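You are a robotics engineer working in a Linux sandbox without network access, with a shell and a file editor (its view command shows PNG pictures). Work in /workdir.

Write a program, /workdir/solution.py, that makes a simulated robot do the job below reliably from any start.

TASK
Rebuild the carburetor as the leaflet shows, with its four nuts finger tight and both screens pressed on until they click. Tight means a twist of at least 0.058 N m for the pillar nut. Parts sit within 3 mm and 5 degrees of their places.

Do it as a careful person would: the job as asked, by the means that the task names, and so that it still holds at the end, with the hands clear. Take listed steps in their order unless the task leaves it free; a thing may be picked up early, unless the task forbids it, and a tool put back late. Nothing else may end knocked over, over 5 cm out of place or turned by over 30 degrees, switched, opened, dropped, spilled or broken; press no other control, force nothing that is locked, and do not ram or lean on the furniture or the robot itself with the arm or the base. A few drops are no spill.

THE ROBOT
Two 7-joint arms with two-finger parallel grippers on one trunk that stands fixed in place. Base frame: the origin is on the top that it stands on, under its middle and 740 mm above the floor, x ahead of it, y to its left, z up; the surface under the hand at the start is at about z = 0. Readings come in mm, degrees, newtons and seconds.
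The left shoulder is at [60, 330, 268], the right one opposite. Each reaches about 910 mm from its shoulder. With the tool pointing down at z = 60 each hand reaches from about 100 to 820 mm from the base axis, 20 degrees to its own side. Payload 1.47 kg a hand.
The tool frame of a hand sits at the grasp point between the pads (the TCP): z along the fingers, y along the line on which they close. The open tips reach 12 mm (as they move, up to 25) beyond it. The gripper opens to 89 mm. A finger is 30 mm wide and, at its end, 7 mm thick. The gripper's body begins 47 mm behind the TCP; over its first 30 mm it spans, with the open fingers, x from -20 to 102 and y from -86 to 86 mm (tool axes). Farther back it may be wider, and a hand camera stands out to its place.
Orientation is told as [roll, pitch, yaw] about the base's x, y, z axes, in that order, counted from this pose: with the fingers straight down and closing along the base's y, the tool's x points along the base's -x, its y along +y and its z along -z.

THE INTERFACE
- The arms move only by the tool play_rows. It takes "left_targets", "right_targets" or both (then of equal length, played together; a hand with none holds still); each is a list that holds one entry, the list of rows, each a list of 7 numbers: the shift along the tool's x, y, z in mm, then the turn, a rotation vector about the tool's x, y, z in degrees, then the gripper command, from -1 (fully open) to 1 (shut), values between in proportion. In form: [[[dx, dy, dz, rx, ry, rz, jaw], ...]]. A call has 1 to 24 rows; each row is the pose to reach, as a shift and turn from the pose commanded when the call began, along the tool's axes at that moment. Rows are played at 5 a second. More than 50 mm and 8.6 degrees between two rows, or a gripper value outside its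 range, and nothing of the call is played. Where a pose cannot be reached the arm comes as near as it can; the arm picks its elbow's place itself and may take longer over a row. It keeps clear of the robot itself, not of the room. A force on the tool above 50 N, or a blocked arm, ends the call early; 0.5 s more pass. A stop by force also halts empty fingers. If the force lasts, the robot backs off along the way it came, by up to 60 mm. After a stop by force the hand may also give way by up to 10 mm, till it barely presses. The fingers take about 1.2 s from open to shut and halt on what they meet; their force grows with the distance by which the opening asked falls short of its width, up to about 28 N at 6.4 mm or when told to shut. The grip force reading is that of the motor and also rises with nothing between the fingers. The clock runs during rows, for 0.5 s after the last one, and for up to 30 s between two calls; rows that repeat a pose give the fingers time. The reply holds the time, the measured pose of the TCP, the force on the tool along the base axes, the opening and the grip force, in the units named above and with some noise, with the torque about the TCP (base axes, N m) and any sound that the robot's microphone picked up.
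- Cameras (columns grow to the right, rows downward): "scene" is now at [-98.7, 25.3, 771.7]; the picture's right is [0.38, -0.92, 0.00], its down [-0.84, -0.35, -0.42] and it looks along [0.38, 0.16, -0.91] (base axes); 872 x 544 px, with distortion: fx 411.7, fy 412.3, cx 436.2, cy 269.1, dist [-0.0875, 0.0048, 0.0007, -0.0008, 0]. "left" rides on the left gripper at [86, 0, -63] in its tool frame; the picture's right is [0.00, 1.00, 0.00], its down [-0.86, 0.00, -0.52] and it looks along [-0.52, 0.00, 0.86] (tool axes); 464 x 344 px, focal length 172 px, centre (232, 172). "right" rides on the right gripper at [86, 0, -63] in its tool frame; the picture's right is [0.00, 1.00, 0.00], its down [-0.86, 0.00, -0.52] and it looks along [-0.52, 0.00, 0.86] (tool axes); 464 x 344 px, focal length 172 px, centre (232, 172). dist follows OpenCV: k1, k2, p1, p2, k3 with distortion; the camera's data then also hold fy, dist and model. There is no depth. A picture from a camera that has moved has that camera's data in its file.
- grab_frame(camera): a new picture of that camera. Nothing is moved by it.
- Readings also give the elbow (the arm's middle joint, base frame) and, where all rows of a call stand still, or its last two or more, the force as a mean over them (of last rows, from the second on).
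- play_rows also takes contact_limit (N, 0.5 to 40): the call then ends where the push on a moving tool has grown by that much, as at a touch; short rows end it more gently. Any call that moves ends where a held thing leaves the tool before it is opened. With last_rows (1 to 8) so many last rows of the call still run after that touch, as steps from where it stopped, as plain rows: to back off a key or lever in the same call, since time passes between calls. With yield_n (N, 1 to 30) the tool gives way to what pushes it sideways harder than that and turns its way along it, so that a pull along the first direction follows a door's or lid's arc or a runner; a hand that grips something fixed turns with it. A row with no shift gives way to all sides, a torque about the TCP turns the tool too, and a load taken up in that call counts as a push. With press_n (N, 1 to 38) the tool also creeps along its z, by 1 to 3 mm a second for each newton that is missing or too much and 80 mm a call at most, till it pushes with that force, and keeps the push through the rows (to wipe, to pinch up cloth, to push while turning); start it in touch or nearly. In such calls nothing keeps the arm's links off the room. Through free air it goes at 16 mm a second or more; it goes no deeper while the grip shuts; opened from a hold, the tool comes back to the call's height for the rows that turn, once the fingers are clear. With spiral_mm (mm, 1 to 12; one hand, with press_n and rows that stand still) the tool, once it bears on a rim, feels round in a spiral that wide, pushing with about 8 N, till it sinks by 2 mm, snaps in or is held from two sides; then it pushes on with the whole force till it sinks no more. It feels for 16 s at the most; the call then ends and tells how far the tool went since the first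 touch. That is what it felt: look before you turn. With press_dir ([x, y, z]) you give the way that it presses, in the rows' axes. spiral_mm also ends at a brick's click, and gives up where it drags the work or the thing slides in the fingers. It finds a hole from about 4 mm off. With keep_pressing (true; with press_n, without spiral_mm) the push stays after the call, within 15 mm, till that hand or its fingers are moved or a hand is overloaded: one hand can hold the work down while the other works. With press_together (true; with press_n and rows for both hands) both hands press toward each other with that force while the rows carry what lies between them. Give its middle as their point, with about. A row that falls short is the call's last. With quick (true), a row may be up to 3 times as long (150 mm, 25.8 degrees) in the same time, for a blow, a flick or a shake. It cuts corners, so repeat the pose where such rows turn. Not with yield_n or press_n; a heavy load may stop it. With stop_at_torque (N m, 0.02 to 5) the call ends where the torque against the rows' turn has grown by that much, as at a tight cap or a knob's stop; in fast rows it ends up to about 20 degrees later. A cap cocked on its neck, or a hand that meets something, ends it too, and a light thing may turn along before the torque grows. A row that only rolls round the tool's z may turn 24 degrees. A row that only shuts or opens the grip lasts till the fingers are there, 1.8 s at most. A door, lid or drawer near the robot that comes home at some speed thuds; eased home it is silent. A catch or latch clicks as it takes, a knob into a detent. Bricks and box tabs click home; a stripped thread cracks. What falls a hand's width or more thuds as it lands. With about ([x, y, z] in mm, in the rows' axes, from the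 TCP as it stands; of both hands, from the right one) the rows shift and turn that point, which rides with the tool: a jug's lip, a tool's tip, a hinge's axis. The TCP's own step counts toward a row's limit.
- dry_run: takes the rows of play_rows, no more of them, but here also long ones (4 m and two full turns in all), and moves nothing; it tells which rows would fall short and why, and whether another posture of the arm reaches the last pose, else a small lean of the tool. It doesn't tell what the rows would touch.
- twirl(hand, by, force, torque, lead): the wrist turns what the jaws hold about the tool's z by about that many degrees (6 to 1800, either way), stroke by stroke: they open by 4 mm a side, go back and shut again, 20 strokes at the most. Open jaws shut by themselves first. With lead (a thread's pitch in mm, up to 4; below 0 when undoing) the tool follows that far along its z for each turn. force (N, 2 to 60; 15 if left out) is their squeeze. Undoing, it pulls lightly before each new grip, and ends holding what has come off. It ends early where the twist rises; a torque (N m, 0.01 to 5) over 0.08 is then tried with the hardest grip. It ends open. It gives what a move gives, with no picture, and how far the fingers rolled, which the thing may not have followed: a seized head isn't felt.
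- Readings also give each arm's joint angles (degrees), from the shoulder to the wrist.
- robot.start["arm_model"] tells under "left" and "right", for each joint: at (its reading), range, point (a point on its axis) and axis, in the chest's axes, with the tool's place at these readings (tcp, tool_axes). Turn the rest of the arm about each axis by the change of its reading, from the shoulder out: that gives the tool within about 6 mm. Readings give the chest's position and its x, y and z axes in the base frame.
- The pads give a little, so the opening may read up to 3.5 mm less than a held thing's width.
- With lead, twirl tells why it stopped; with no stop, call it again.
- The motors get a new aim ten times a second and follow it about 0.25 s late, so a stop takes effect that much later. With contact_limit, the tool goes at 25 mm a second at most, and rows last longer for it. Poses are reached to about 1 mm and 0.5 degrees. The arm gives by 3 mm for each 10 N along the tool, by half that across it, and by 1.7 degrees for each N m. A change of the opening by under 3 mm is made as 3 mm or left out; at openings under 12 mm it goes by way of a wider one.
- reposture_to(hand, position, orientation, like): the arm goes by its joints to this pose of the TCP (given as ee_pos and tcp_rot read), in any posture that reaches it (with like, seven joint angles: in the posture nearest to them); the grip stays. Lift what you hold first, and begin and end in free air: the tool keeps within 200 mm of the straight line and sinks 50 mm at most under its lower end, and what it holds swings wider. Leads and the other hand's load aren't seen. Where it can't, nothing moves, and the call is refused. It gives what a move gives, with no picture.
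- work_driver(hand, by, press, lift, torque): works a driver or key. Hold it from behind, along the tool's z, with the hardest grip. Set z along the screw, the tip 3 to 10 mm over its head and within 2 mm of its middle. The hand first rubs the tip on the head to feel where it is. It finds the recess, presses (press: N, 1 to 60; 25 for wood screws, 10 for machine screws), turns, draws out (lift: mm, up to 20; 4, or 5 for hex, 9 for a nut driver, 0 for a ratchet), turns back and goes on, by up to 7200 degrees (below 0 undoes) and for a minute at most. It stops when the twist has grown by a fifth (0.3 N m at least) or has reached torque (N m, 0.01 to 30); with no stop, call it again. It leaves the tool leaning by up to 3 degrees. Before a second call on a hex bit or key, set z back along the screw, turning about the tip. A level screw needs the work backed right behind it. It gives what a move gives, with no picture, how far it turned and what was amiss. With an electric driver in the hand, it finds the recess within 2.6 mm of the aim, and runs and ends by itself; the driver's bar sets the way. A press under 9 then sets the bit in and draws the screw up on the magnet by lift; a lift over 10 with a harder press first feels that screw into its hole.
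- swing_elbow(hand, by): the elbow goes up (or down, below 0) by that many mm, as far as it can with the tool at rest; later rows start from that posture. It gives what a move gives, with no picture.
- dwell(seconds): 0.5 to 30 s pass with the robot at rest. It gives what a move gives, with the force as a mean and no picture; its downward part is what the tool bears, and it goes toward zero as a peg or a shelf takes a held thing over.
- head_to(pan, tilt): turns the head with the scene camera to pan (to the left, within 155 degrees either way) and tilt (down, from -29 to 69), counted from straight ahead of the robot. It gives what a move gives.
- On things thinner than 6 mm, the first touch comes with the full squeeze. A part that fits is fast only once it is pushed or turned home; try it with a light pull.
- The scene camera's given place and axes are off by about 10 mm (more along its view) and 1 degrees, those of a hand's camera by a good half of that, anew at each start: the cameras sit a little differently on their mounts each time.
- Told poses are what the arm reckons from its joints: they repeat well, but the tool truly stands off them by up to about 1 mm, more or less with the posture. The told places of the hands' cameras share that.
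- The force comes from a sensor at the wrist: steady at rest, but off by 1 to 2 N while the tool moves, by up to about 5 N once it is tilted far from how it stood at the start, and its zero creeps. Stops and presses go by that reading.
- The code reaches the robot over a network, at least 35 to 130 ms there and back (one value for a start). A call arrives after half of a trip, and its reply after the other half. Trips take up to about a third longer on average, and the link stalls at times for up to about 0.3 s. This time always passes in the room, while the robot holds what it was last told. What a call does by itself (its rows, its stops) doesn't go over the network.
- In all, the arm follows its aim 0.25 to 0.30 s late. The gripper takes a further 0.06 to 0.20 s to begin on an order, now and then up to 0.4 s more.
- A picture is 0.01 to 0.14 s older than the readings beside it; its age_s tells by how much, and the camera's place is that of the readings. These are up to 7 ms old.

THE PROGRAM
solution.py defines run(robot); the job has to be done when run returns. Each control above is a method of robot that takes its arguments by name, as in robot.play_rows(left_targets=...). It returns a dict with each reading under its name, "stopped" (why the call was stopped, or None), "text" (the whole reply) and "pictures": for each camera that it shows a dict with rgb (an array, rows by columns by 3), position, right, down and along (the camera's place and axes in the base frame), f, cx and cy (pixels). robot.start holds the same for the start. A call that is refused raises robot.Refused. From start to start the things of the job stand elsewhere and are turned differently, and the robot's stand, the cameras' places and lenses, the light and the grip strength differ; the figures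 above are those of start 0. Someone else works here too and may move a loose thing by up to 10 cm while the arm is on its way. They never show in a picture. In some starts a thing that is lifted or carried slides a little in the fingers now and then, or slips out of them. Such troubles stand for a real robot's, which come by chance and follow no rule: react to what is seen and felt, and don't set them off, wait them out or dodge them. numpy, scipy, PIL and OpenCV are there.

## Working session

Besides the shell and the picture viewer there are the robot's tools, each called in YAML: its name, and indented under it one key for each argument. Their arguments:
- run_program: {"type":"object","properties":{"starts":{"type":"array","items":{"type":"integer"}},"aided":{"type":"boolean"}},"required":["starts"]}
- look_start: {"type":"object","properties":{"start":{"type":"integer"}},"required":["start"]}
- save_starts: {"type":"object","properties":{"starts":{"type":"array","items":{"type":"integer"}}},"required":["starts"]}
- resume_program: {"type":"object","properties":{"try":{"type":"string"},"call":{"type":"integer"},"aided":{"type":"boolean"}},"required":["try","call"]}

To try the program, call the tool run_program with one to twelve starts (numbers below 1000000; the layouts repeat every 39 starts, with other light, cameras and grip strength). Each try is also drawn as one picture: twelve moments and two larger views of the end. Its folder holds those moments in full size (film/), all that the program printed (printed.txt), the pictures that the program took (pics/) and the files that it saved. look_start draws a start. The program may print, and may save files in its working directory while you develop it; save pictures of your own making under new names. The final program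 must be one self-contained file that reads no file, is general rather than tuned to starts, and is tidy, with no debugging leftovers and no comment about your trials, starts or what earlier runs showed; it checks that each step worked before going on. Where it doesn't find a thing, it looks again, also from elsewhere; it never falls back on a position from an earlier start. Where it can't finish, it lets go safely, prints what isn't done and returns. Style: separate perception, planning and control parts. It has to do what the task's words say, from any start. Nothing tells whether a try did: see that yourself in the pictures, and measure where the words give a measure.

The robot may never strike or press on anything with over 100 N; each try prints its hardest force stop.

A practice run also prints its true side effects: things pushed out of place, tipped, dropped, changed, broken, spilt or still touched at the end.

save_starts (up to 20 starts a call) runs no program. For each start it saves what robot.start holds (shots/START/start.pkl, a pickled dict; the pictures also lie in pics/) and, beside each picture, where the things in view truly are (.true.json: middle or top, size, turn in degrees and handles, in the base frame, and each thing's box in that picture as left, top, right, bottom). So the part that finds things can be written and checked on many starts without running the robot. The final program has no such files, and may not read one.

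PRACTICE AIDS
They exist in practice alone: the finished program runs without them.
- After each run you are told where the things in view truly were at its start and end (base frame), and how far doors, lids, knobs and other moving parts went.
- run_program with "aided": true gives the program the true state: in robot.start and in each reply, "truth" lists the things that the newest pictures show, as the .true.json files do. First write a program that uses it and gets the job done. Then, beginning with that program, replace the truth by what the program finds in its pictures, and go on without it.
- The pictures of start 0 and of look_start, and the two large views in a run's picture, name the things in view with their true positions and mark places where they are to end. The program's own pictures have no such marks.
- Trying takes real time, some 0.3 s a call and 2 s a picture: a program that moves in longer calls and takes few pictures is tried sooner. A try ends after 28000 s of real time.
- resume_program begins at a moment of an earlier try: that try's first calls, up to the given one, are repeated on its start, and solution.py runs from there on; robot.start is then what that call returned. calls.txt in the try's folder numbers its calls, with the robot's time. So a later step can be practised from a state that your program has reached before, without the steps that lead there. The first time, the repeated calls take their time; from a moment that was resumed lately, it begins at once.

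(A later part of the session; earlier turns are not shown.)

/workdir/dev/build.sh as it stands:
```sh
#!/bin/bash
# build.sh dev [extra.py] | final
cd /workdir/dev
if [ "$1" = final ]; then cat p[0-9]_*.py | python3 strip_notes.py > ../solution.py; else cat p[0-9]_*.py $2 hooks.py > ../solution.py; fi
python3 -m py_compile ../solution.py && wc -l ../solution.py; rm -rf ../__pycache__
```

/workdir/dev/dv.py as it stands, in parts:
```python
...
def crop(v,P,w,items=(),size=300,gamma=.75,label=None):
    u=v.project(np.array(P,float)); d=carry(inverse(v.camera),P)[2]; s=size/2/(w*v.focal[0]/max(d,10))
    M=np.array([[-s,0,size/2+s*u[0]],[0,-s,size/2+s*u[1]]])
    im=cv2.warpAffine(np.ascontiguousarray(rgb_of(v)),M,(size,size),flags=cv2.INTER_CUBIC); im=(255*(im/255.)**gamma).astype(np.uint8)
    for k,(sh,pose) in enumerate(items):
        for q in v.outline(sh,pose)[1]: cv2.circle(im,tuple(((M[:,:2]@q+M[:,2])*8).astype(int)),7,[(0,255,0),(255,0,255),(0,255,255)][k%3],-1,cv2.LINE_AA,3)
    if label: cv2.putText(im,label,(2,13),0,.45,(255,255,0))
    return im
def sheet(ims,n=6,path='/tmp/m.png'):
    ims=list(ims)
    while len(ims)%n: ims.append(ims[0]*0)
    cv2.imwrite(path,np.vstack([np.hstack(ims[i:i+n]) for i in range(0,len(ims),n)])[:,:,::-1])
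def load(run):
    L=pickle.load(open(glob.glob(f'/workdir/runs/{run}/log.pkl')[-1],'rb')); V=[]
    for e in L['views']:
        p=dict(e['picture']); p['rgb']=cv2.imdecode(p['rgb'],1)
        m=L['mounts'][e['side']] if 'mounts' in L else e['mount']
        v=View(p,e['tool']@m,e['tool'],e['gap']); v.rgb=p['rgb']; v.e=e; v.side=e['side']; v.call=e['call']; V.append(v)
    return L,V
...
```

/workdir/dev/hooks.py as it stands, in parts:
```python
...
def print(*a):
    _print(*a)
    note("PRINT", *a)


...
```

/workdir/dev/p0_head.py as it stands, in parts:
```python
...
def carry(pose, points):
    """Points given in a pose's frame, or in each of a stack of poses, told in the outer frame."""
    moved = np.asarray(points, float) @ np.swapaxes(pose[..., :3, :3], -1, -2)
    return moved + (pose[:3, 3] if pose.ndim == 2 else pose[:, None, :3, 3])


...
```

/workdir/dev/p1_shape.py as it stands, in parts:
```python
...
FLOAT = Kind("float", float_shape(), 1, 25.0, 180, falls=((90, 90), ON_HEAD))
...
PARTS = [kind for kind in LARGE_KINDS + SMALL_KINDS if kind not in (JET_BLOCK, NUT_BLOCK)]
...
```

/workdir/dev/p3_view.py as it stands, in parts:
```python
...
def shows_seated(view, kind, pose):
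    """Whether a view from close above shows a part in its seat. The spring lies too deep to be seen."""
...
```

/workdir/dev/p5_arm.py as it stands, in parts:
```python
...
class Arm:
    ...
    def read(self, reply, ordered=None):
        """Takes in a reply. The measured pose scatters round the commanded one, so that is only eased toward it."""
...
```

```bash
cd /workdir/dev; cat hooks.py dv.py evall.py evplan.py sub.py
```

```text
# ---- development hooks (not part of the final program) ----
import copyreg as _copyreg, pickle as _pickle, time as _time, traceback as _traceback
np.set_printoptions(precision=2, suppress=True, linewidth=170)
LOG = {"views": [], "calls": 0, "t": 0.0}


_print = print


def print(*a):
    _print(*a)
    note("PRINT", *a)


def _save_state(keep):

    class P(_pickle.Pickler):
        def persistent_id(self, o):
            if isinstance(o, Kind): return ("kind", o.name)
            if isinstance(o, Seat): return ("seat", [s for st in STEPS for s in st].index(o))
            if isinstance(o, _Spy): return ("robot", 0)
            if isinstance(o, Shape):
                for k in LARGE_KINDS + SMALL_KINDS:
                    if o is k.shape: return ("shape", k.name)
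            if isinstance(o, type) and o.__name__ in globals() and globals()[o.__name__] is o and o.__module__ == __name__: return ("class", o.__name__)
            return None

        def reducer_override(self, o):
            if type(o).__module__ == __name__ and not isinstance(o, type) and type(o).__name__ != "function":
                return _copyreg._reconstructor, (type(o), object, None), o.__dict__
            return NotImplemented
    with open(f"state_{LOG['calls']}.pkl", "wb") as out:
        P(out).dump(keep)


def resumed(robot, run, call):
    import glob
    kinds = {k.name: k for k in LARGE_KINDS + SMALL_KINDS}

    class U(_pickle.Unpickler):
        def persistent_load(self, i):
            return {"kind": lambda n: kinds[n], "shape": lambda n: kinds[n].shape, "robot": lambda n: robot, "seat": lambda n: [s for st in STEPS for s in st][n], "class": lambda n: globals()[n]}[i[0]](i[1])
    f = U(open(f"/workdir/runs/{run}/state_{call}.pkl", "rb")).load()
    LOG["crew"], LOG["calls"] = f.crew, call
    for a in f.crew.arms:
        a.read(robot.start)
    return f


def note(*a):
    if a[0] == "checkpoint":
        return _save_state(a[1])
    with open("notes.txt", "a") as out:
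        _print(f"[{LOG['calls']} {LOG['t']:.0f}s]", *[np.round(x, 2) if isinstance(x, (float, np.floating)) else x for x in a], file=out)


class _Spy:
    def __init__(self, robot):
        self._r, self.start, self.Refused = robot, robot.start, robot.Refused

    def __getattr__(self, name):
        def call(**k):
            LOG["calls"] += 1
            try:
                r = getattr(self._r, name)(**k)
            except self.Refused as e:
                LOG["calls"] -= 1
                note("REFUSED", name, str(e)[:200])
                raise
            LOG["t"] = r.get("t", LOG["t"])
            if name == "grab_frame":
                LOG["picture"] = r["pictures"][k["camera"]]
            LOG["reply"] = r
            if "passed its limit" in (r.get("stopped") or ""):
                note("FORCE STOP", name, r["stopped"][:110])
            return r
        return call


_look = Arm.look


def _logged_look(self, screens=()):
    LOG["tag"] = __import__("sys")._getframe(2).f_code.co_name
    v = _look(self, screens)
    p = dict(LOG["picture"])
    p["rgb"] = cv2.imencode(".png", p["rgb"])[1]
    LOG["views"].append(dict(call=LOG["calls"], side=self.side, tool=v.tool, pose=self.pose, gap=self.gap, picture=p, posture=self.posture, mount=self.mount, tag=LOG.get("tag")))
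    return v


Arm.look = _logged_look
_init = Crew.__init__


def _logged_init(self, robot):
    LOG["crew"] = self
    _init(self, robot)


Crew.__init__ = _logged_init
_run = run


def run(robot):
    t0 = _time.time()
    try:
        _run(_Spy(robot))
    except Exception:
        note('CRASH', _traceback.format_exc()[-1500:]); _print(_traceback.format_exc().strip().split("\n")[-1][-90:])
    finally:
        f = LOG.get("crew")
        out = dict(views=LOG["views"], start={k: v for k, v in robot.start.items() if k != "pictures"})
        if f is not None and hasattr(f, "room"):
            out.update(body=f.room.body.pose, mounts={a.side: a.mount for a in f.arms}, whites={a.side: a.white for a in f.arms}, leaflet=f.room.leaflet.pose)
        _pickle.dump(out, open("log.pkl", "wb"))
        note("real", _time.time() - t0, "cpu", _time.process_time(), "wall", _time.strftime("%H:%M:%S"))
import sys,pickle,glob,json,os
os.environ.setdefault('OMP_NUM_THREADS','1')
for f in sorted(glob.glob('/workdir/dev/p[0-9]*.py')): exec(compile(open(f).read(),f,'exec'))
np.set_printoptions(precision=2,suppress=True,linewidth=170)
def told(c): return pose_of(c['position'],np.array([c['right'],c['down'],c['along']]).T)
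M0={'right':[-3.75,-7.6,9.5,.48,.08,-.26],'left':[1.76,-3.57,.67,-.17,-.7,-.07]}
def oldview(l):
    tag,h,(p,R),c=l[:4]; Rt=told(c)[:3,:3]@CAMERA_MOUNT[:3,:3].T; tool=pose_of(p,Rt); m=M0[h]
    v=View(c,tool@shift(*m[:3])@CAMERA_MOUNT@turn(*m[3:]),tool,88.8); v.rgb=c['rgb']; return v
def rgb_of(v): return np.clip(np.exp(v.tone)-TONE_FLOOR,0,255).astype(np.uint8) if not hasattr(v,'rgb') else v.rgb
def crop(v,P,w,items=(),size=300,gamma=.75,label=None):
    u=v.project(np.array(P,float)); d=carry(inverse(v.camera),P)[2]; s=size/2/(w*v.focal[0]/max(d,10))
    M=np.array([[-s,0,size/2+s*u[0]],[0,-s,size/2+s*u[1]]])
    im=cv2.warpAffine(np.ascontiguousarray(rgb_of(v)),M,(size,size),flags=cv2.INTER_CUBIC); im=(255*(im/255.)**gamma).astype(np.uint8)
    for k,(sh,pose) in enumerate(items):
        for q in v.outline(sh,pose)[1]: cv2.circle(im,tuple(((M[:,:2]@q+M[:,2])*8).astype(int)),7,[(0,255,0),(255,0,255),(0,255,255)][k%3],-1,cv2.LINE_AA,3)
    if label: cv2.putText(im,label,(2,13),0,.45,(255,255,0))
    return im
def sheet(ims,n=6,path='/tmp/m.png'):
    ims=list(ims)
    while len(ims)%n: ims.append(ims[0]*0)
    cv2.imwrite(path,np.vstack([np.hstack(ims[i:i+n]) for i in range(0,len(ims),n)])[:,:,::-1])
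def load(run):
    L=pickle.load(open(glob.glob(f'/workdir/runs/{run}/log.pkl')[-1],'rb')); V=[]
    for e in L['views']:
        p=dict(e['picture']); p['rgb']=cv2.imdecode(p['rgb'],1)
        m=L['mounts'][e['side']] if 'mounts' in L else e['mount']
        v=View(p,e['tool']@m,e['tool'],e['gap']); v.rgb=p['rgb']; v.e=e; v.side=e['side']; v.call=e['call']; V.append(v)
    return L,V
def truth(s):
    T={}
    for c in ('scene','left','right'):
        for t in json.load(open(f'/workdir/shots/{s}/pics/000_{c}.true.json'))['things']: T[(t['name'],tuple(t['centre']))]=t
    return list(T.values())
def best(V,P,n):
    sc=[]
    for v in V:
        c=carry(inverse(v.camera),P); sc.append(v.shows(np.array([P],float),25)[0]*(c[2]>10)*(v.camera[2,3]-P[2])/c[2]**3*((v.camera[2,3]-P[2])/np.linalg.norm(c))**2)
    return [V[i] for i in np.argsort(sc)[::-1][:n] if sc[i]>0]
exec(open('evplan.py').read())
def note(*a): pass
def one(s):
    room,C,b=setup(s); chains={c:0.0 for c in C.values()}; placed=[]; out=[]
    for seat in [x for st in STEPS for x in st]:
        kind,hold=seat.kind,HOLDS[seat.kind]
        parts=[t for t in room.things if t.kind is kind and t not in placed]
        if not parts: out.append(f'{kind.name}:missing'); continue
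        for tries in range(3):
            end=seat.pose(b,seat.let_go); goals=[(end@turn(z=y),0.) for y in range(0,360,kind.period if kind.period>60 else 15)]
            T=sorted([t for p in parts for t in plan_transfers(room,chains,p,hold,grips_from_above(hold),goals)],key=lambda t:t.cost)
            if T and T[0].cost<14:
                if T[0].cost>6: out.append(f'{kind.name}:{T[0].cost:.0f}')
                break
            M=[m for p in parts for m in plan_move_aside(room,chains,p)[:1]]
            if not M: out.append(f'{kind.name}:STUCK@{parts[0].pose[:2,3].round()}'); T=None; break
            out.append(f'{kind.name}:aside({M[0].cost:.0f},lean{lean(M[0].grasp):.0f})'); M[0].part.pose=M[0].goal
        p=T[0].part if T else parts[0]; p.pose=seat.pose(b,seat.home); placed.append(p)
    return s,b[:2,3].round(),out
for s in (eval(sys.argv[1]) if len(sys.argv)>1 else RUNS): print(*one(s),flush=True)
exec(open('det.py').read())
K={k.name:k for k in LARGE_KINDS+SMALL_KINDS}
def setup(s):
    st=pickle.load(open(f'/workdir/shots/{s}/start.pkl','rb'))
    C={h:Chain(st['arm_model'][h],np.array(st['chest position'])) for h in ('left','right')}
    b,F=pickle.load(open(f'/tmp/stock{s}.pkl','rb'))
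    room=Room(list(C.values()),b); room.things=[Thing(K[n].shape,p,K[n]) for n,p,_ in F]
    room.leaflet=Thing(LEAFLET,b@shift(232,0,-118)@LEAFLET_LEAN)
    return room,C,b
def sub(f,a,b):
    s=open(f).read(); assert s.count(a)==1,(f,a,s.count(a)); open(f,'w').write(s.replace(a,b))
def between(f,a,b,new):
    s=open(f).read(); i=s.index(a); j=s.index(b,i) if b else len(s); open(f,'w').write(s[:i]+new+s[j:])
```

```bash
cd /workdir/dev; ./build.sh dev
```

```text
2171 ../solution.py
```

run_program:
  starts: [0,2,5,10,13,14,16,19]

```text
start 0: the program ran to its end; ended at 1403 s after 708 calls; force stops 0; side effects: none; picture: runs/021_start0/film.png
truly, at the start (base frame, mm): choke tube middle [87.0, 16.0, 13.0], turned 43.0 degrees; choke tube middle [426.0, 14.0, 13.0], turned 94.0 degrees; booster venturi middle [97.0, -218.0, 12.0], turned -141.0 degrees; booster venturi middle [138.0, 116.0, 12.0], turned -144.0 degrees; emulsion tube middle [391.0, -120.0, 28.0], turned -79.0 degrees; emulsion tube middle [400.0, -165.0, 28.0], turned -70.0 degrees; idle jet middle [348.0, -47.0, 14.0], turned 28.0 degrees; idle jet middle [283.0, -221.0, 14.0], turned -119.0 degrees; fuel float middle [168.0, -233.0, 17.0], turned 99.0 degrees; pump spring middle [127.0, -155.0, 10.0], turned -80.0 degrees; pump plunger middle [132.0, -102.0, 18.0], turned 76.0 degrees; carburetor cover middle [267.0, 281.0, 17.0], turned 10.0 degrees; air trumpet middle [240.0, 405.0, 18.0], turned -90.0 degrees; air trumpet middle [434.0, 477.0, 18.0], turned -162.0 degrees; pillar nut middle [173.0, 478.0, 25.0], turned -115.0 degrees; pillar nut middle [391.0, 195.0, 25.0], turned -154.0 degrees
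truly, at the end (base frame, mm): choke tube middle [255.0, 30.0, 80.0], turned 59.0 degrees; choke tube middle [255.0, 120.0, 80.0], turned 83.0 degrees; booster venturi middle [256.0, 30.0, 105.0], turned -90.0 degrees; booster venturi middle [254.0, 120.0, 105.0], turned -91.0 degrees; fuel float middle [326.0, 99.0, 99.0], turned 90.0 degrees; pump spring middle [127.0, -155.0, 10.0], turned -80.0 degrees; pump plunger middle [132.0, -102.0, 18.0], turned 76.0 degrees; carburetor cover middle [267.0, 281.0, 17.0], turned 10.0 degrees; air trumpet middle [240.0, 405.0, 18.0], turned -90.0 degrees; air trumpet middle [434.0, 477.0, 18.0], turned -162.0 degrees; pillar nut middle [173.0, 478.0, 25.0], turned -115.0 degrees; pillar nut middle [391.0, 195.0, 25.0], turned -154.0 degrees; pillar nut middle [340.0, 401.0, 25.0], turned 73.0 degrees; pillar nut middle [69.0, 424.0, 25.0], turned 56.0 degrees; gauze screen middle [413.0, 102.0, 12.0], turned 168.0 degrees; gauze screen middle [256.0, -128.0, 12.0], turned -169.0 degrees
Setback: the choke tube isn't where it was.
Setback: the float doesn't show in its seat.
Setback: the right arm fell short of its aim.
Setback: the float can't be reached.
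Setback: the float can't be reached.
Setback: the right arm fell short of its aim.
Setback: the right arm fell short of its aim.
Setback: the left arm fell short of its aim.
Setback: a float is nowhere to be seen.
Setback: the float can't be reached.
Setback: the float can't be reached.
Setback: the float can't be reached.
Setback: the left arm fell short of its aim.
Setback: a float is nowhere to be seen.
Stopped: a float could not be fitted. Not done: float, pump spring, pump plunger, cover, trumpet, trumpet, pillar nut, pillar nut, pillar nut, pillar nut, screen, screen.

start 2: the program ran to its end; ended at 1141 s after 612 calls; force stops 0; side effects: none; picture: runs/021_start2/film.png
truly, at the start (base frame, mm): choke tube middle [184.0, -332.0, 13.0], turned 126.0 degrees; choke tube middle [328.0, -279.0, 13.0], turned 3.0 degrees; booster venturi middle [346.0, -166.0, 12.0], turned 166.0 degrees; booster venturi middle [535.0, -310.0, 12.0], turned 82.0 degrees; emulsion tube middle [461.0, -99.0, 28.0], turned -90.0 degrees; emulsion tube middle [461.0, -145.0, 28.0], turned -81.0 degrees; idle jet middle [291.0, -189.0, 14.0], turned 66.0 degrees; idle jet middle [208.0, -82.0, 14.0], turned 147.0 degrees; fuel float middle [164.0, -18.0, 17.0], turned 95.0 degrees; pump spring middle [402.0, -206.0, 10.0], turned -126.0 degrees; pump plunger middle [578.0, -245.0, 18.0], turned -173.0 degrees; carburetor cover middle [224.0, 194.0, 17.0], turned -164.0 degrees; air trumpet middle [190.0, 359.0, 18.0], turned 70.0 degrees; air trumpet middle [517.0, 384.0, 18.0], turned 28.0 degrees; pillar nut middle [381.0, 325.0, 25.0], turned -29.0 degrees; pillar nut middle [435.0, 45.0, 25.0], turned 29.0 degrees
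truly, at the end (base frame, mm): choke tube middle [305.0, -20.0, 80.0], turned 121.0 degrees; choke tube middle [305.0, 70.0, 80.0], turned 51.0 degrees; booster venturi middle [306.0, -21.0, 105.0], turned -90.0 degrees; booster venturi middle [305.0, 69.0, 105.0], turned 89.0 degrees; fuel float middle [375.0, 47.0, 99.0], turned 93.0 degrees; pump spring middle [402.0, -206.0, 10.0], turned -126.0 degrees; pump plunger middle [578.0, -245.0, 18.0], turned -173.0 degrees; carburetor cover middle [224.0, 194.0, 17.0], turned -164.0 degrees; air trumpet middle [190.0, 359.0, 18.0], turned 70.0 degrees; air trumpet middle [517.0, 384.0, 18.0], turned 28.0 degrees; pillar nut middle [381.0, 325.0, 25.0], turned -29.0 degrees; pillar nut middle [435.0, 45.0, 25.0], turned 29.0 degrees; pillar nut middle [473.0, -13.0, 25.0], turned 173.0 degrees; pillar nut middle [345.0, 339.0, 25.0], turned 8.0 degrees; gauze screen middle [483.0, 114.0, 12.0], turned -108.0 degrees; gauze screen middle [162.0, -145.0, 12.0], turned 27.0 degrees
Setback: the float doesn't show in its seat.
Setback: the right arm fell short of its aim.
Setback: the right arm fell short of its aim.
Setback: the float can't be reached.
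Setback: the left hand met something on its way down.
Setback: the float didn't come between the fingers.
Setback: the float can't be reached.
Setback: the left arm fell short of its aim.
Setback: the left arm fell short of its aim.
Setback: the float can't be reached.
Setback: the left arm fell short of its aim.
Setback: the float can't be reached.
Setback: the left arm fell short of its aim.
Setback: the left arm fell short of its aim.
Setback: the float can't be reached.
Stopped: a float could not be fitted. Not done: float, pump spring, pump plunger, cover, trumpet, trumpet, pillar nut, pillar nut, pillar nut, pillar nut, screen, screen.

start 5: the program ran to its end; ended at 1146 s after 573 calls; force stops 0; side effects: none; picture: runs/021_start5/film.png
truly, at the start (base frame, mm): choke tube middle [201.0, -101.0, 13.0], turned 15.0 degrees; choke tube middle [150.0, -215.0, 13.0], turned 116.0 degrees; booster venturi middle [317.0, -297.0, 12.0], turned 131.0 degrees; booster venturi middle [479.0, 94.0, 12.0], turned 150.0 degrees; emulsion tube middle [452.0, -118.0, 28.0], turned -118.0 degrees; emulsion tube middle [430.0, -158.0, 28.0], turned -109.0 degrees; idle jet middle [262.0, -69.0, 14.0], turned -106.0 degrees; idle jet middle [195.0, -267.0, 14.0], turned 173.0 degrees; fuel float middle [555.0, -207.0, 17.0], turned 107.0 degrees; pump spring middle [169.0, 104.0, 10.0], turned -53.0 degrees; pump plunger middle [208.0, 24.0, 18.0], turned 18.0 degrees; carburetor cover middle [288.0, 257.0, 17.0], turned -88.0 degrees; air trumpet middle [342.0, 415.0, 18.0], turned -113.0 degrees; air trumpet middle [545.0, 417.0, 18.0], turned -84.0 degrees; pillar nut middle [171.0, 360.0, 7.0], turned -80.0 degrees; pillar nut middle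 [192.0, 431.0, 25.0], turned 38.0 degrees
truly, at the end (base frame, mm): choke tube middle [305.0, 120.0, 80.0], turned 13.0 degrees; choke tube middle [305.0, 31.0, 80.0], turned 92.0 degrees; booster venturi middle [305.0, 119.0, 105.0], turned -90.0 degrees; booster venturi middle [305.0, 30.0, 105.0], turned -90.0 degrees; fuel float middle [375.0, 98.0, 99.0], turned 89.0 degrees; pump spring middle [169.0, 104.0, 10.0], turned -53.0 degrees; pump plunger middle [208.0, 24.0, 18.0], turned 18.0 degrees; carburetor cover middle [288.0, 257.0, 17.0], turned -88.0 degrees; air trumpet middle [342.0, 415.0, 18.0], turned -113.0 degrees; air trumpet middle [545.0, 417.0, 18.0], turned -84.0 degrees; pillar nut middle [426.0, 447.0, 25.0], turned 175.0 degrees; pillar nut middle [463.0, 408.0, 25.0], turned 71.0 degrees; gauze screen middle [438.0, 203.0, 12.0], turned 61.0 degrees; gauze screen middle [283.0, -157.0, 12.0], turned -131.0 degrees; cylinder head middle [320.0, -645.0, 59.0], turned -90.0 degrees; yellow tray middle [345.0, 693.0, 18.0], turned -90.0 degrees
Setback: the float doesn't show in its seat.
Setback: the float can't be reached.
Setback: the float can't be reached.
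Setback: the float can't be reached.
Setback: the float can't be reached.
Setback: the float can't be reached.
Setback: the float can't be reached.
Stopped: a float could not be fitted. Not done: float, pump spring, pump plunger, cover, trumpet, trumpet, pillar nut, pillar nut, pillar nut, pillar nut, screen, screen.

start 10: the program ran to its end; ended at 577 s after 295 calls; force stops 0; side effects: none; picture: runs/021_start10/film.png
truly, at the start (base frame, mm): choke tube middle [402.0, -152.0, 13.0], turned -169.0 degrees; choke tube middle [290.0, -254.0, 13.0], turned 90.0 degrees; booster venturi middle [216.0, -118.0, 12.0], turned -6.0 degrees; booster venturi middle [315.0, -176.0, 12.0], turned -134.0 degrees; emulsion tube middle [503.0, -77.0, 28.0], turned -89.0 degrees; emulsion tube middle [503.0, -123.0, 28.0], turned -80.0 degrees; idle jet middle [574.0, -240.0, 14.0], turned 157.0 degrees; idle jet middle [286.0, -66.0, 14.0], turned -134.0 degrees; fuel float middle [551.0, -339.0, 17.0], turned 15.0 degrees; pump spring middle [180.0, 106.0, 10.0], turned 81.0 degrees; pump plunger middle [204.0, -36.0, 18.0], turned -119.0 degrees; carburetor cover middle [317.0, 228.0, 17.0], turned -88.0 degrees; air trumpet middle [176.0, 395.0, 18.0], turned 162.0 degrees; air trumpet middle [507.0, 368.0, 18.0], turned -103.0 degrees; pillar nut middle [221.0, 111.0, 25.0], turned -157.0 degrees; pillar nut middle [449.0, 181.0, 25.0], turned -84.0 degrees
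truly, at the end (base frame, mm): choke tube middle [305.0, 70.0, 80.0], turned -141.0 degrees; choke tube middle [305.0, -20.0, 80.0], turned 135.0 degrees; booster venturi middle [305.0, -20.0, 105.0], turned 88.0 degrees; booster venturi middle [306.0, 71.0, 105.0], turned -90.0 degrees; emulsion tube middle [503.0, -123.0, 28.0], turned -80.0 degrees; idle jet middle [574.0, -240.0, 14.0], turned 157.0 degrees; idle jet middle [286.0, -66.0, 14.0], turned -134.0 degrees; fuel float middle [478.0, -368.0, 17.0], turned 13.0 degrees; pump spring middle [180.0, 106.0, 10.0], turned 81.0 degrees; pump plunger middle [204.0, -36.0, 18.0], turned -119.0 degrees; carburetor cover middle [317.0, 228.0, 17.0], turned -88.0 degrees; air trumpet middle [176.0, 395.0, 18.0], turned 162.0 degrees; air trumpet middle [507.0, 368.0, 18.0], turned -103.0 degrees; pillar nut middle [221.0, 111.0, 25.0], turned -157.0 degrees; pillar nut middle [449.0, 181.0, 25.0], turned -84.0 degrees; pillar nut middle [301.0, 342.0, 25.0], turned 13.0 degrees
Setback: the booster venturi doesn't show in its seat.
Setback: the emulsion tube can't be reached.
Setback: the emulsion tube can't be reached.
Setback: the emulsion tube can't be reached.
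Setback: the emulsion tube can't be reached.
Setback: the emulsion tube can't be reached.
Setback: the emulsion tube can't be reached.
Setback: the emulsion tube can't be reached.
Stopped: a emulsion tube could not be fitted. Not done: emulsion tube, idle jet, idle jet, float, pump spring, pump plunger, cover, trumpet, trumpet, pillar nut, pillar nut, pillar nut, pillar nut, screen, screen.

start 13: the program ran to its end; ended at 552 s after 222 calls; force stops 0; side effects: none; picture: runs/021_start13/film.png
truly, at the start (base frame, mm): choke tube middle [457.0, 66.0, 13.0], turned -81.0 degrees; choke tube middle [130.0, 69.0, 13.0], turned 77.0 degrees; booster venturi middle [414.0, -19.0, 12.0], turned 1.0 degrees; booster venturi middle [385.0, -261.0, 12.0], turned -151.0 degrees; emulsion tube middle [470.0, -109.0, 28.0], turned -96.0 degrees; emulsion tube middle [465.0, -155.0, 28.0], turned -87.0 degrees; idle jet middle [240.0, -52.0, 14.0], turned -20.0 degrees; idle jet middle [454.0, -56.0, 14.0], turned -32.0 degrees; fuel float middle [469.0, -326.0, 17.0], turned 1.0 degrees; pump spring middle [346.0, -115.0, 10.0], turned 125.0 degrees; pump plunger middle [321.0, -273.0, 18.0], turned -64.0 degrees; carburetor cover middle [325.0, 226.0, 17.0], turned 81.0 degrees; air trumpet middle [270.0, 380.0, 18.0], turned 130.0 degrees; air trumpet middle [382.0, 379.0, 18.0], turned 175.0 degrees; pillar nut middle [474.0, 114.0, 25.0], turned -157.0 degrees; pillar nut middle [175.0, 237.0, 25.0], turned -155.0 degrees
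truly, at the end (base frame, mm): choke tube middle [305.0, -20.0, 80.0], turned -100.0 degrees; choke tube middle [305.0, 70.0, 80.0], turned 49.0 degrees; booster venturi middle [414.0, -19.0, 12.0], turned 1.0 degrees; booster venturi middle [305.0, 69.0, 105.0], turned -90.0 degrees; emulsion tube middle [470.0, -109.0, 28.0], turned -96.0 degrees; emulsion tube middle [465.0, -155.0, 28.0], turned -87.0 degrees; idle jet middle [240.0, -52.0, 14.0], turned -20.0 degrees; idle jet middle [454.0, -56.0, 14.0], turned -32.0 degrees; fuel float middle [469.0, -326.0, 17.0], turned 1.0 degrees; pump spring middle [346.0, -115.0, 10.0], turned 125.0 degrees; pump plunger middle [321.0, -273.0, 18.0], turned -64.0 degrees; carburetor cover middle [325.0, 226.0, 17.0], turned 81.0 degrees; air trumpet middle [270.0, 380.0, 18.0], turned 130.0 degrees; air trumpet middle [382.0, 379.0, 18.0], turned 175.0 degrees; pillar nut middle [474.0, 114.0, 25.0], turned -157.0 degrees; pillar nut middle [175.0, 237.0, 25.0], turned -155.0 degrees
Setback: the booster venturi can't be reached.
Setback: the booster venturi can't be reached.
Setback: the booster venturi can't be reached.
Setback: the booster venturi can't be reached.
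Setback: the booster venturi can't be reached.
Setback: the booster venturi can't be reached.
Setback: the booster venturi can't be reached.
Stopped: a booster venturi could not be fitted. Not done: booster venturi, emulsion tube, emulsion tube, idle jet, idle jet, float, pump spring, pump plunger, cover, trumpet, trumpet, pillar nut, pillar nut, pillar nut, pillar nut, screen, screen.

start 14: the program ran to its end; ended at 783 s after 419 calls; force stops 0; side effects: none; picture: runs/021_start14/film.png
truly, at the start (base frame, mm): choke tube middle [469.0, 109.0, 13.0], turned -10.0 degrees; choke tube middle [172.0, 46.0, 13.0], turned 67.0 degrees; booster venturi middle [379.0, -104.0, 12.0], turned -67.0 degrees; booster venturi middle [302.0, -152.0, 12.0], turned 25.0 degrees; emulsion tube middle [485.0, 53.0, 28.0], turned -85.0 degrees; emulsion tube middle [489.0, 7.0, 28.0], turned -76.0 degrees; idle jet middle [311.0, 134.0, 14.0], turned 53.0 degrees; idle jet middle [310.0, -86.0, 14.0], turned -147.0 degrees; fuel float middle [114.0, -42.0, 17.0], turned -36.0 degrees; pump spring middle [311.0, 94.0, 10.0], turned 79.0 degrees; pump plunger middle [269.0, 110.0, 18.0], turned 93.0 degrees; carburetor cover middle [236.0, 401.0, 17.0], turned 78.0 degrees; air trumpet middle [208.0, 560.0, 18.0], turned -31.0 degrees; air trumpet middle [445.0, 615.0, 18.0], turned -148.0 degrees; pillar nut middle [354.0, 614.0, 25.0], turned 109.0 degrees; pillar nut middle [581.0, 529.0, 25.0], turned -2.0 degrees
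truly, at the end (base frame, mm): choke tube middle [305.0, 270.0, 80.0], turned 70.0 degrees; booster venturi middle [305.0, 270.0, 105.0], turned -90.0 degrees; booster venturi middle [305.0, 179.0, 105.0], turned 90.0 degrees; idle jet middle [311.0, 134.0, 14.0], turned 53.0 degrees; fuel float middle [114.0, -42.0, 17.0], turned -36.0 degrees; pump spring middle [311.0, 94.0, 10.0], turned 79.0 degrees; pump plunger middle [269.0, 110.0, 18.0], turned 93.0 degrees; carburetor cover middle [236.0, 401.0, 17.0], turned 78.0 degrees; air trumpet middle [208.0, 560.0, 18.0], turned -31.0 degrees; air trumpet middle [445.0, 615.0, 18.0], turned -148.0 degrees; pillar nut middle [354.0, 614.0, 25.0], turned 109.0 degrees; pillar nut middle [581.0, 529.0, 25.0], turned -2.0 degrees; pillar nut middle [402.0, 89.0, 25.0], turned 110.0 degrees; pillar nut middle [531.0, 571.0, 25.0], turned 81.0 degrees; gauze screen middle [475.0, 255.0, 12.0], turned -166.0 degrees; gauze screen middle [269.0, 14.0, 12.0], turned 115.0 degrees
Setback: the idle jet can't be reached.
Setback: the idle jet can't be reached.
Setback: the right arm fell short of its aim.
Setback: the idle jet can't be reached.
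Setback: the idle jet can't be reached.
Setback: the idle jet can't be reached.
Setback: the idle jet can't be reached.
Setback: the idle jet can't be reached.
Stopped: a idle jet could not be fitted. Not done: idle jet, float, pump spring, pump plunger, cover, trumpet, trumpet, pillar nut, pillar nut, pillar nut, pillar nut, screen, screen.

start 16: the program ran to its end; ended at 529 s after 266 calls; force stops 0; side effects: none; picture: runs/021_start16/film.png
truly, at the start (base frame, mm): choke tube middle [278.0, 194.0, 13.0], turned -68.0 degrees; choke tube middle [53.0, 94.0, 13.0], turned 164.0 degrees; booster venturi middle [301.0, 72.0, 12.0], turned 105.0 degrees; booster venturi middle [373.0, 450.0, 12.0], turned -128.0 degrees; emulsion tube middle [480.0, 221.0, 28.0], turned -83.0 degrees; emulsion tube middle [486.0, 175.0, 28.0], turned -74.0 degrees; idle jet middle [398.0, 127.0, 14.0], turned -1.0 degrees; fuel float middle [380.0, -24.0, 17.0], turned 6.0 degrees; pump spring middle [221.0, 23.0, 10.0], turned 22.0 degrees; pump plunger middle [103.0, 85.0, 18.0], turned -27.0 degrees; carburetor cover middle [210.0, 520.0, 17.0], turned 132.0 degrees; air trumpet middle [269.0, 718.0, 18.0], turned 36.0 degrees; air trumpet middle [452.0, 658.0, 18.0], turned -88.0 degrees; pillar nut middle [351.0, 643.0, 25.0], turned -128.0 degrees; pillar nut middle [418.0, 248.0, 25.0], turned 118.0 degrees; pillar nut middle [375.0, 551.0, 25.0], turned 153.0 degrees
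truly, at the end (base frame, mm): booster venturi middle [305.0, 370.0, 105.0], turned 91.0 degrees; booster venturi middle [305.0, 280.0, 105.0], turned 90.0 degrees; idle jet middle [521.0, 106.0, 14.0], turned -126.0 degrees; fuel float middle [380.0, -24.0, 17.0], turned 6.0 degrees; pump spring middle [221.0, 23.0, 10.0], turned 22.0 degrees; pump plunger middle [103.0, 85.0, 18.0], turned -27.0 degrees; air trumpet middle [269.0, 718.0, 18.0], turned 36.0 degrees; pillar nut middle [418.0, 248.0, 25.0], turned 118.0 degrees; gauze screen middle [172.0, 315.0, 12.0], turned 5.0 degrees; gauze screen middle [470.0, -26.0, 12.0], turned 175.0 degrees; bearing bridge middle [330.0, -720.0, 10.0], turned -88.0 degrees; bearing bridge middle [330.0, -775.0, 10.0], turned -92.0 degrees; camshaft rest middle [365.0, -617.0, 17.0], turned 0.0 degrees; yellow tray middle [345.0, 943.0, 18.0], turned -90.0 degrees; nut block middle [465.0, 560.0, 8.0], turned -90.0 degrees; cylinder head middle [320.0, -395.0, 59.0], turned -90.0 degrees
Setback: the idle jet can't be reached.
Setback: the idle jet can't be reached.
Setback: the idle jet can't be reached.
Setback: the idle jet can't be reached.
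Setback: the idle jet can't be reached.
Setback: the idle jet can't be reached.
Setback: the idle jet can't be reached.
Stopped: a idle jet could not be fitted. Not done: idle jet, float, pump spring, pump plunger, cover, trumpet, trumpet, pillar nut, pillar nut, pillar nut, pillar nut, screen, screen.

start 19: the program ran to its end; ended at 1199 s after 599 calls; force stops 0; side effects: none; picture: runs/021_start19/film.png
truly, at the start (base frame, mm): choke tube middle [482.0, 108.0, 13.0], turned -120.0 degrees; choke tube middle [204.0, -13.0, 13.0], turned -22.0 degrees; booster venturi middle [450.0, -284.0, 12.0], turned -101.0 degrees; booster venturi middle [329.0, -129.0, 12.0], turned 34.0 degrees; emulsion tube middle [457.0, -63.0, 28.0], turned -81.0 degrees; emulsion tube middle [464.0, -109.0, 28.0], turned -72.0 degrees; idle jet middle [521.0, -49.0, 14.0], turned -117.0 degrees; fuel float middle [341.0, -258.0, 17.0], turned -61.0 degrees; pump spring middle [322.0, -41.0, 10.0], turned -116.0 degrees; pump plunger middle [420.0, 5.0, 18.0], turned 169.0 degrees; carburetor cover middle [208.0, 248.0, 17.0], turned 9.0 degrees; air trumpet middle [202.0, 423.0, 18.0], turned -113.0 degrees; air trumpet middle [339.0, 428.0, 18.0], turned 124.0 degrees; pillar nut middle [460.0, 20.0, 25.0], turned -78.0 degrees; pillar nut middle [499.0, 224.0, 25.0], turned 76.0 degrees; pillar nut middle [330.0, 203.0, 25.0], turned -82.0 degrees
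truly, at the end (base frame, mm): choke tube middle [305.0, 120.0, 80.0], turned -106.0 degrees; choke tube middle [305.0, 30.0, 80.0], turned -27.0 degrees; booster venturi middle [304.0, 30.0, 105.0], turned -90.0 degrees; booster venturi middle [304.0, 120.0, 105.0], turned 90.0 degrees; fuel float middle [375.0, 99.0, 99.0], turned -91.0 degrees; pump spring middle [322.0, -41.0, 10.0], turned -116.0 degrees; pump plunger middle [420.0, 5.0, 18.0], turned 169.0 degrees; carburetor cover middle [208.0, 248.0, 17.0], turned 9.0 degrees; air trumpet middle [202.0, 423.0, 18.0], turned -113.0 degrees; air trumpet middle [339.0, 428.0, 18.0], turned 124.0 degrees; pillar nut middle [460.0, 20.0, 25.0], turned -78.0 degrees; pillar nut middle [499.0, 224.0, 25.0], turned 76.0 degrees; pillar nut middle [330.0, 203.0, 25.0], turned -82.0 degrees; pillar nut middle [388.0, 250.0, 25.0], turned -136.0 degrees; gauze screen middle [158.0, 83.0, 12.0], turned -26.0 degrees; gauze screen middle [121.0, -17.0, 12.0], turned -77.0 degrees
Setback: the float doesn't show in its seat.
Setback: the float can't be reached.
Setback: the left arm fell short of its aim.
Setback: the left arm fell short of its aim.
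Setback: the float can't be reached.
Setback: the float can't be reached.
Setback: the float can't be reached.
Setback: the float can't be reached.
Setback: the float can't be reached.
Stopped: a float could not be fitted. Not done: float, pump spring, pump plunger, cover, trumpet, trumpet, pillar nut, pillar nut, pillar nut, pillar nut, screen, screen.
```

```bash
cd /workdir/runs; for s in 0 2 5 19; do echo == $s; grep -n -m1 -B12 -A3 "float doesn't show" 021_start$s/notes.txt | cut -c1-200; done; echo; for s in 10 16; do echo == $s; grep -v "seen\|gripped\|held\|site\|lowered\|suspects" 021_start$s/notes.txt | cut -c1-260 | head -50; done
```

```text
== 0
92-[269 517s]  gripped 28.0 28.2 [-0.3  0.4  0.4] [-0.22 -0.64  0.38]
93-[272 525s]  put down [0.   0.19 0.64] [-0.4  0.2  1. ]
94-[275 528s]   dry run: right hand would fall short: row 10, 11, 12, 13, 14, 15, 16, 17 (row 10: the arm would meet the robot's body; short by 0.0 mm and 27.0 degrees; another posture of the arm reac
95-[276 528s]   dry run: right hand would fall short: row 10, 11 (row 10: the arm would meet the robot's body; short by 0.0 mm and 27.0 degrees; another posture of the arm reaches the last pose)
96-[277 528s] PLAN float [ 320. -210.] right 4.72 lean 0 0 to [325.  98. 106.]
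97-[279 530s]  seen [ 0.08 -0.04  0.  ] 0.14 0.9
98-[282 536s]  gripped 28.0 27.6 [-0.2 -0.3  0.3] [ 0.15 -0.09  0.6 ]
99-[285 542s]  held [-0.51  0.03  0.05] [ 0.   -0.12 -0.19] 0.82 28.0
100-[285 542s]  site [0.16 0.06 0.39] 0.87
101-[288 547s]  lowered False [0. 0.] [ -0.14  -0.32 -12.34] [-0.1  0.   0. ]
102-[290 550s]  sunk? 5.3
103-[292 551s]   seated [0. 0. 0.] 0.0 0.0
104:[292 551s] PRINT Setback: the float doesn't show in its seat.
105-[292 551s] SETBACK [325.1  97.3 187.5] 22.7
106-[299 568s]   seated [0. 0. 0.] 0.0 0.0
107-[299 568s]   seated [0. 0. 0.] 0.0 0.0
== 2
70-[215 393s]  lowered False [0. 0.] [  0.16   0.31 -14.72] [-0.5  1.6 -0.1]
71-[217 395s]  sunk? 4.5
72-[220 397s]   dry run: right hand would fall short: row 10, 11, 12, 13, 14, 15, 16, 17, 18, 19, 20, 21, 22, 23, 24 (row 10: joint 2, 7 at its end (1 is at the shoulder); short by 11.0 mm and 103.0 d
73-[221 397s]   dry run: right hand would fall short: row 10, 11 (row 10: joint 2, 7 at its end (1 is at the shoulder); short by 11.0 mm and 103.0 degrees; another posture of the arm reaches the last 
74-[222 397s] PLAN float [164. -18.] right 4.55 lean 0 0 to [375.  48. 106.]
75-[225 402s]  seen [0.05 1.   0.  ] -0.04 0.93
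76-[228 407s]  gripped 28.2 27.7 [-0.9 -0.2 -0.3] [-0.01 -0.21 -0.1 ]
77-[231 413s]  held [-0.66  0.01 -0.05] [-0.   -0.07  0.3 ] 0.75 28.2
78-[231 413s]  site [ 0.58 -0.46  0.31] 0.83
79-[234 419s]  lowered False [0. 0.] [ -0.39   0.34 -11.96] [-0.6  0.1 -0.6]
80-[236 421s]  sunk? 5.5
81-[238 423s]   seated [0. 0. 0.] 0.0 0.0
82:[238 423s] PRINT Setback: the float doesn't show in its seat.
83-[238 423s] SETBACK [375.7  46.6 187.5] 22.7
84-[244 440s]   seated [0. 0. 0.] 0.0 0.0
85-[244 440s]   seated [0. 0. 0.] 0.0 0.0
== 5
105-[310 578s]  held [-0.16  0.08 -0.01] [-0.    0.01 -0.  ] 0.68 7.9
106-[310 578s]  site [-0.11 -0.43 -0.38] 0.9
107-[313 584s]  lowered False [0. 0.] [ -0.1   -0.04 -14.31] [0.2 0.7 0.6]
108-[315 586s]  sunk? 4.3
109-[318 588s] PLAN float [ 555. -207.] right 4.61 lean 0 0 to [376.  99. 106.]
110-[321 593s]  seen [1.   0.25 0.  ] 0.02 0.92
111-[324 598s]  gripped 28.1 27.6 [0.  0.4 0.4] [ 0.06 -0.12  0.02]
112-[327 605s]  held [0.12 0.55 0.14] [ 0.    0.02 -0.03] 0.85 28.1
113-[327 605s]  site [ 0.17 -0.36  0.01] 0.79
114-[330 610s]  lowered False [0. 0.] [  0.43   0.22 -12.37] [0.3 0.2 0.1]
115-[332 613s]  sunk? 5.2
116-[334 615s]   seated [0. 0. 0.] 0.0 0.0
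117:[334 615s] PRINT Setback: the float doesn't show in its seat.
118-[334 615s] SETBACK [374.8  97.7 187. ] 22.9
119-[341 632s]   seated [0. 0. 0.] 0.0 0.0
120-[341 632s]   seated [0. 0. 0.] 0.0 0.0
== 19
72-[220 415s]  held [ 0.18 -0.1   0.03] [ 0.  0. -0.] 0.31 8.0
73-[220 415s]  site [-0.08  0.16  0.16] 0.9
74-[223 421s]  lowered False [0. 0.] [  0.11  -0.29 -14.44] [-0.3 -0.1  0.5]
75-[225 424s]  sunk? 4.4
76-[228 426s] PLAN float [ 342. -259.] right 4.66 lean 0 0 to [376.  98. 106.]
77-[231 430s]  seen [-0.19 -0.48  0.  ] -0.01 0.93
78-[234 436s]  gripped 27.9 28.1 [-0.2  0.   0.7] [ 0.11 -0.16  0.22]
79-[237 442s]  held [0.22 0.15 0.11] [ 0.   -0.   -0.21] 0.89 27.9
80-[237 442s]  site [-0.11 -0.06 -0.03] 0.8
81-[240 448s]  lowered False [0. 0.] [ -0.17  -0.82 -12.7 ] [-0.1  0.1  0.2]
82-[242 451s]  sunk? 5.0
83-[244 453s]   seated [0. 0. 0.] 0.0 0.0
84:[244 453s] PRINT Setback: the float doesn't show in its seat.
85-[244 453s] SETBACK [376.8  96.8 186.4] 22.9
86-[251 471s]   seated [0. 0. 0.] 0.0 0.0
87-[251 471s]   seated [0. 0. 0.] 0.0 0.0

== 10
[11 24s] calibrated left 5 0.95 [304.84  25.48] 0.15 14
[52 91s] calibrated right 5 0.94 [305.43  24.92] -0.1 7
[66 112s] found 20
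[72 156s]   recognise emulsion tube [202.72 419.5 ] 2 [(np.float64(0.39), 0), (np.float64(0.39), 90), (np.float64(0.33), 90)]
[84 173s]   recognise emulsion tube [190.88 367.73] 6 [(np.float64(0.19), 0), (np.float64(0.34), 90), (np.float64(0.31), 90)]
[89 186s]   recognise emulsion tube [205.8  399.66] 2 [(np.float64(0.22), 0), (np.float64(0.41), 90), (np.float64(0.41), 90)]
[89 186s] FOUND emulsion tube [205.92 401.68   5.2 ] 90 0.41
[94 201s]   recognise idle jet [ 570.75 -350.97] 2 [(np.float64(0.08), 0), (np.float64(0.16), 90), (np.float64(0.13), 90)]
[98 208s]   recognise idle jet [ 573.84 -241.01] 2 [(np.float64(0.54), 0), (np.float64(0.22), 90), (np.float64(0.14), 90)]
[98 208s] FOUND idle jet [ 574.59 -241.46   13.93] 0 0.54
[99 208s] PLAN choke tube [ 403. -153.] right 2.23 lean 0 0 to [306.  70. 106.]
[113 235s]  sunk? 5.2
[116 237s] PLAN choke tube [ 290. -255.] right 3.2 lean 0 0 to [305. -20. 106.]
[130 262s]  sunk? 4.8
[133 264s] PLAN booster venturi [ 315. -176.] right 2.28 lean 0 0 to [306.  70. 108.]
[147 289s]  sunk? 4.8
[149 291s]   seated [-0.63 -0.1  -2.24] -0.25 0.0
[149 291s] PRINT Setback: the booster venturi doesn't show in its seat.
[149 291s] SETBACK [304.8  69.4 186.6] 32.0
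[157 313s]   seated [0.13 1.5  0.42] 0.01 0.91
[158 313s] PLAN booster venturi [ 216. -119.] left 2.55 lean 0 0 to [305. -20. 108.]
[173 343s]  sunk? 4.8
[175 344s]   seated [0.03 0.26 0.03] -1.64 0.86
[176 344s] PLAN emulsion tube [503. -76.] left 4.42 lean 0 0 to [322.  35.  88.]
[189 369s]  sunk? 4.8
[191 371s] PRINT Setback: the emulsion tube can't be reached.
[191 371s] SETBACK [322.2  35.5 186.6] 5.6
[206 400s]   recognise emulsion tube [204.49 397.62] 3 [(np.float64(0.2), 0), (np.float64(0.48), 90), (np.float64(0.44), 90)]
[206 400s] FOUND emulsion tube [206.37 401.66   3.83] 90 0.48
[206 400s] PRINT Setback: the emulsion tube can't be reached.
[206 400s] SETBACK [263.7 457.7  85.2] 29.6
[221 429s]   recognise emulsion tube [203.35 401.08] 3 [(np.float64(0.14), 0), (np.float64(0.43), 90), (np.float64(0.45), 90)]
[221 429s] FOUND emulsion tube [205.69 400.33   4.3 ] 90 0.45
[221 429s] PRINT Setback: the emulsion tube can't be reached.
[221 429s] SETBACK [263.4 461.1  85.2] 29.6
[236 458s]   recognise emulsion tube [204.25 398.14] 3 [(np.float64(0.22), 0), (np.float64(0.46), 90), (np.float64(0.46), 90)]
[236 458s] FOUND emulsion tube [205.89 399.62   4.62] 90 0.46
[236 458s] PRINT Setback: the emulsion tube can't be reached.
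[236 458s] SETBACK [264.6 458.5  85.3] 29.6
[251 487s]   recognise emulsion tube [204.77 396.64] 3 [(np.float64(0.08), 0), (np.float64(0.46), 90), (np.float64(0.46), 90)]
[251 487s] FOUND emulsion tube [205.65 400.71   4.56] 90 0.46
[251 487s] PRINT Setback: the emulsion tube can't be reached.
[251 487s] SETBACK [264.8 456.6  85.1] 29.6
[266 516s]   recognise emulsion tube [204.64 397.21] 3 [(np.float64(0.1), 0), (np.float64(0.44), 90), (np.float64(0.46), 90)]
[266 516s] FOUND emulsion tube [206.13 402.2    4.34] 90 0.46
[266 516s] PRINT Setback: the emulsion tube can't be reached.
[266 516s] SETBACK [265.1 456.7  85.2] 29.6
[279 543s]   recognise emulsion tube [204.28 399.32] 2 [(np.float64(0.2), 0), (np.float64(0.43), 90), (np.float64(0.44), 90)]
[279 543s] FOUND emulsion tube [205.49 397.58   5.04] 90 0.44
[279 543s] PRINT Setback: the emulsion tube can't be reached.
== 16
[11 26s] calibrated left 5 0.94 [305.11 325.39] 0.01 22
[56 94s] found 22
[57 94s] PLAN choke tube [279. 194.] left 5.12 lean 0 0 to [305. 370. 106.]
[71 142s]  sunk? 4.9
[74 144s] PLAN choke tube [54. 94.] left 7.27 lean 0 0 to [305. 280. 106.]
[89 193s]  sunk? 5.3
[92 195s] PLAN booster venturi [302.  72.] left 2.51 lean 0 0 to [305. 370. 108.]
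[106 220s]  sunk? 5.0
[108 222s]   seated [ 0.27 -0.06  0.79] 0.18 0.85
[109 222s] PLAN booster venturi [374. 451.] left 2.17 lean 15 15 to [320. 590.   0.]
[118 247s]  put down [0.56 0.1  0.32] [-0.8 -0.9  0.2]
[121 250s] PLAN booster venturi [321. 590.] left 2.35 lean 0 0 to [305. 280. 108.]
[134 274s]  sunk? 4.7
[136 276s]   seated [-0.22 -0.05 -0.3 ] -0.08 0.86
[137 276s] PLAN emulsion tube [480. 221.] left 4.41 lean 0 0 to [322. 336.  88.]
[150 302s]  sunk? 4.6
[153 304s] PLAN emulsion tube [487. 175.] left 5.71 lean 0 0 to [322. 315.  88.]
[167 332s]  sunk? 5.0
[170 334s]   dry run: left hand would fall short: row 9, 10, 11, 12, 13, 14, 15, 16, 17, 18, 19, 20, 21, 22, 23, 24 (row 9: the arm would meet the robot's body; short by 5.0 mm and 46.0 degrees; another posture of the arm reaches the last pose)
[171 334s]   dry run: left hand would fall short: row 9, 10, 11 (row 9: the arm would meet the robot's body; short by 5.0 mm and 46.0 degrees; another posture of the arm reaches the last pose)
[172 334s] PLAN idle jet [398. 127.] left 5.36 lean 0 0 to [291. 336. 104.]
[186 360s]  sunk? 3.9
[188 361s] PRINT Setback: the idle jet can't be reached.
[188 361s] SETBACK [291.5 337.1 186.3] 4.0
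[199 384s]   recognise idle jet [521.57 106.35] 2 [(np.float64(0.49), 0), (np.float64(0.33), 90), (np.float64(0.08), 90)]
[199 384s] FOUND idle jet [521.62 106.25  14.27] 0 0.49
[199 384s] PRINT Setback: the idle jet can't be reached.
[199 384s] SETBACK [461.5  46.   85.5] 30.0
[210 407s]   recognise idle jet [521.59 106.63] 2 [(np.float64(0.5), 0), (np.float64(0.33), 90), (np.float64(0.2), 90)]
[210 407s] FOUND idle jet [521.52 106.32  14.23] 0 0.5
[210 407s] PRINT Setback: the idle jet can't be reached.
[210 407s] SETBACK [461.5  46.5  85. ] 30.0
[221 430s]   recognise idle jet [521.26 106.2 ] 2 [(np.float64(0.47), 0), (np.float64(0.1), 90), (np.float64(0.09), 90)]
[221 430s] FOUND idle jet [521.41 106.33  14.31] 0 0.47
[221 430s] PRINT Setback: the idle jet can't be reached.
[221 430s] SETBACK [461.5  46.7  84.7] 30.0
[232 454s]   recognise idle jet [521.19 106.42] 2 [(np.float64(0.56), 0), (np.float64(0.22), 90), (np.float64(0.21), 90)]
[232 454s] FOUND idle jet [521.4  106.73  13.81] 0 0.56
[232 454s] PRINT Setback: the idle jet can't be reached.
[232 454s] SETBACK [461.3  46.6  85.4] 30.0
[243 477s]   recognise idle jet [521.61 106.54] 2 [(np.float64(0.51), 0), (np.float64(0.26), 90), (np.float64(0.19), 90)]
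[243 477s] FOUND idle jet [521.43 106.51  14.25] 0 0.51
[243 477s] PRINT Setback: the idle jet can't be reached.
[243 477s] SETBACK [461.6  46.9  85.5] 30.0
[254 500s]   recognise idle jet [521.21 106.49] 2 [(np.float64(0.47), 0), (np.float64(0.3), 90), (np.float64(0.22), 90)]
[254 500s] FOUND idle jet [521.43 106.2   14.46] 0 0.47
[254 500s] PRINT Setback: the idle jet can't be reached.
[254 500s] SETBACK [461.3  47.   84.9] 30.0
[265 523s]   recognise idle jet [521.42 106.3 ] 2 [(np.float64(0.54), 0), (np.float64(0.29), 90), (np.float64(0.13), 90)]
[265 523s] FOUND idle jet [522.23 106.6   14.22] 0 0.54
```

```bash
cd /workdir/dev; cat > /tmp/a.py <<'E'
exec(open('dv.py').read())
def note(*a): print(*a)
K={k.name:k for k in PARTS}
ims=[]
for s in (0,2,5,19,10):
    L,V=load(f'021_start{s}')
    for v in V:
        if v.e.get('role')=='after' and v.e['kind'] in('float','booster venturi'):
            k=K[v.e['kind']]; v.white=L['whites'][v.side]
            print(s,k.name,shows_seated(v,k,v.e['seat']))
            if k is FLOAT or s==10: ims.append(crop(v,carry(v.e['seat'],(0,0,k.level)),50,[(k.shape,v.e['seat'])],label=f'{s}'))
sheet(ims,3)
E
python3 - < /tmp/a.py
```

```text
  seated [ 0.34 -1.01  0.35] 0.5410283379954706 0.6810679888785713
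0 booster venturi True
  seated [ 0.68 -0.    0.04] -0.006799391588316439 0.7259905412472893
0 booster venturi True
  seated [1.04 0.1  0.35] 0.4451976556552495 0.8738956042131689
0 float True
  seated [ 1.03 -0.9  -0.54] -0.8185920150108359 0.7133380764790568
2 booster venturi True
  seated [ 0.91 -0.61 -0.17] -0.2838908173675918 0.7039768635174222
2 booster venturi True
  seated [-0.43 -0.35 -0.13] 2.435500883734875 0.7623446057172629
2 float True
  seated [ 0.19 -0.77  0.39] -0.36489044921535196 0.7156477786778184
5 booster venturi True
  seated [0.15 0.07 0.75] -0.15182281983470602 0.6929715893506154
5 booster venturi True
  seated [-0.74  0.23 -0.45] -1.3361051487162854 0.7539863311794543
5 float True
  seated [ 0.25 -0.52 -0.39] -1.0918004746416727 0.7098889121446675
19 booster venturi True
  seated [-0.19  0.05  0.11] 0.12001415873569954 0.7021713243534433
19 booster venturi True
  seated [ 0.12  0.7  -0.91] -0.6607179805448027 0.7366709170412326
19 float True
  seated [-0.38  0.07 -1.36] -0.24056125378902493 0.6876169875412513
10 booster venturi True
  seated [-0.02  0.29 -0.06] -1.6897407118117371 0.7318947833655461
10 booster venturi True
```

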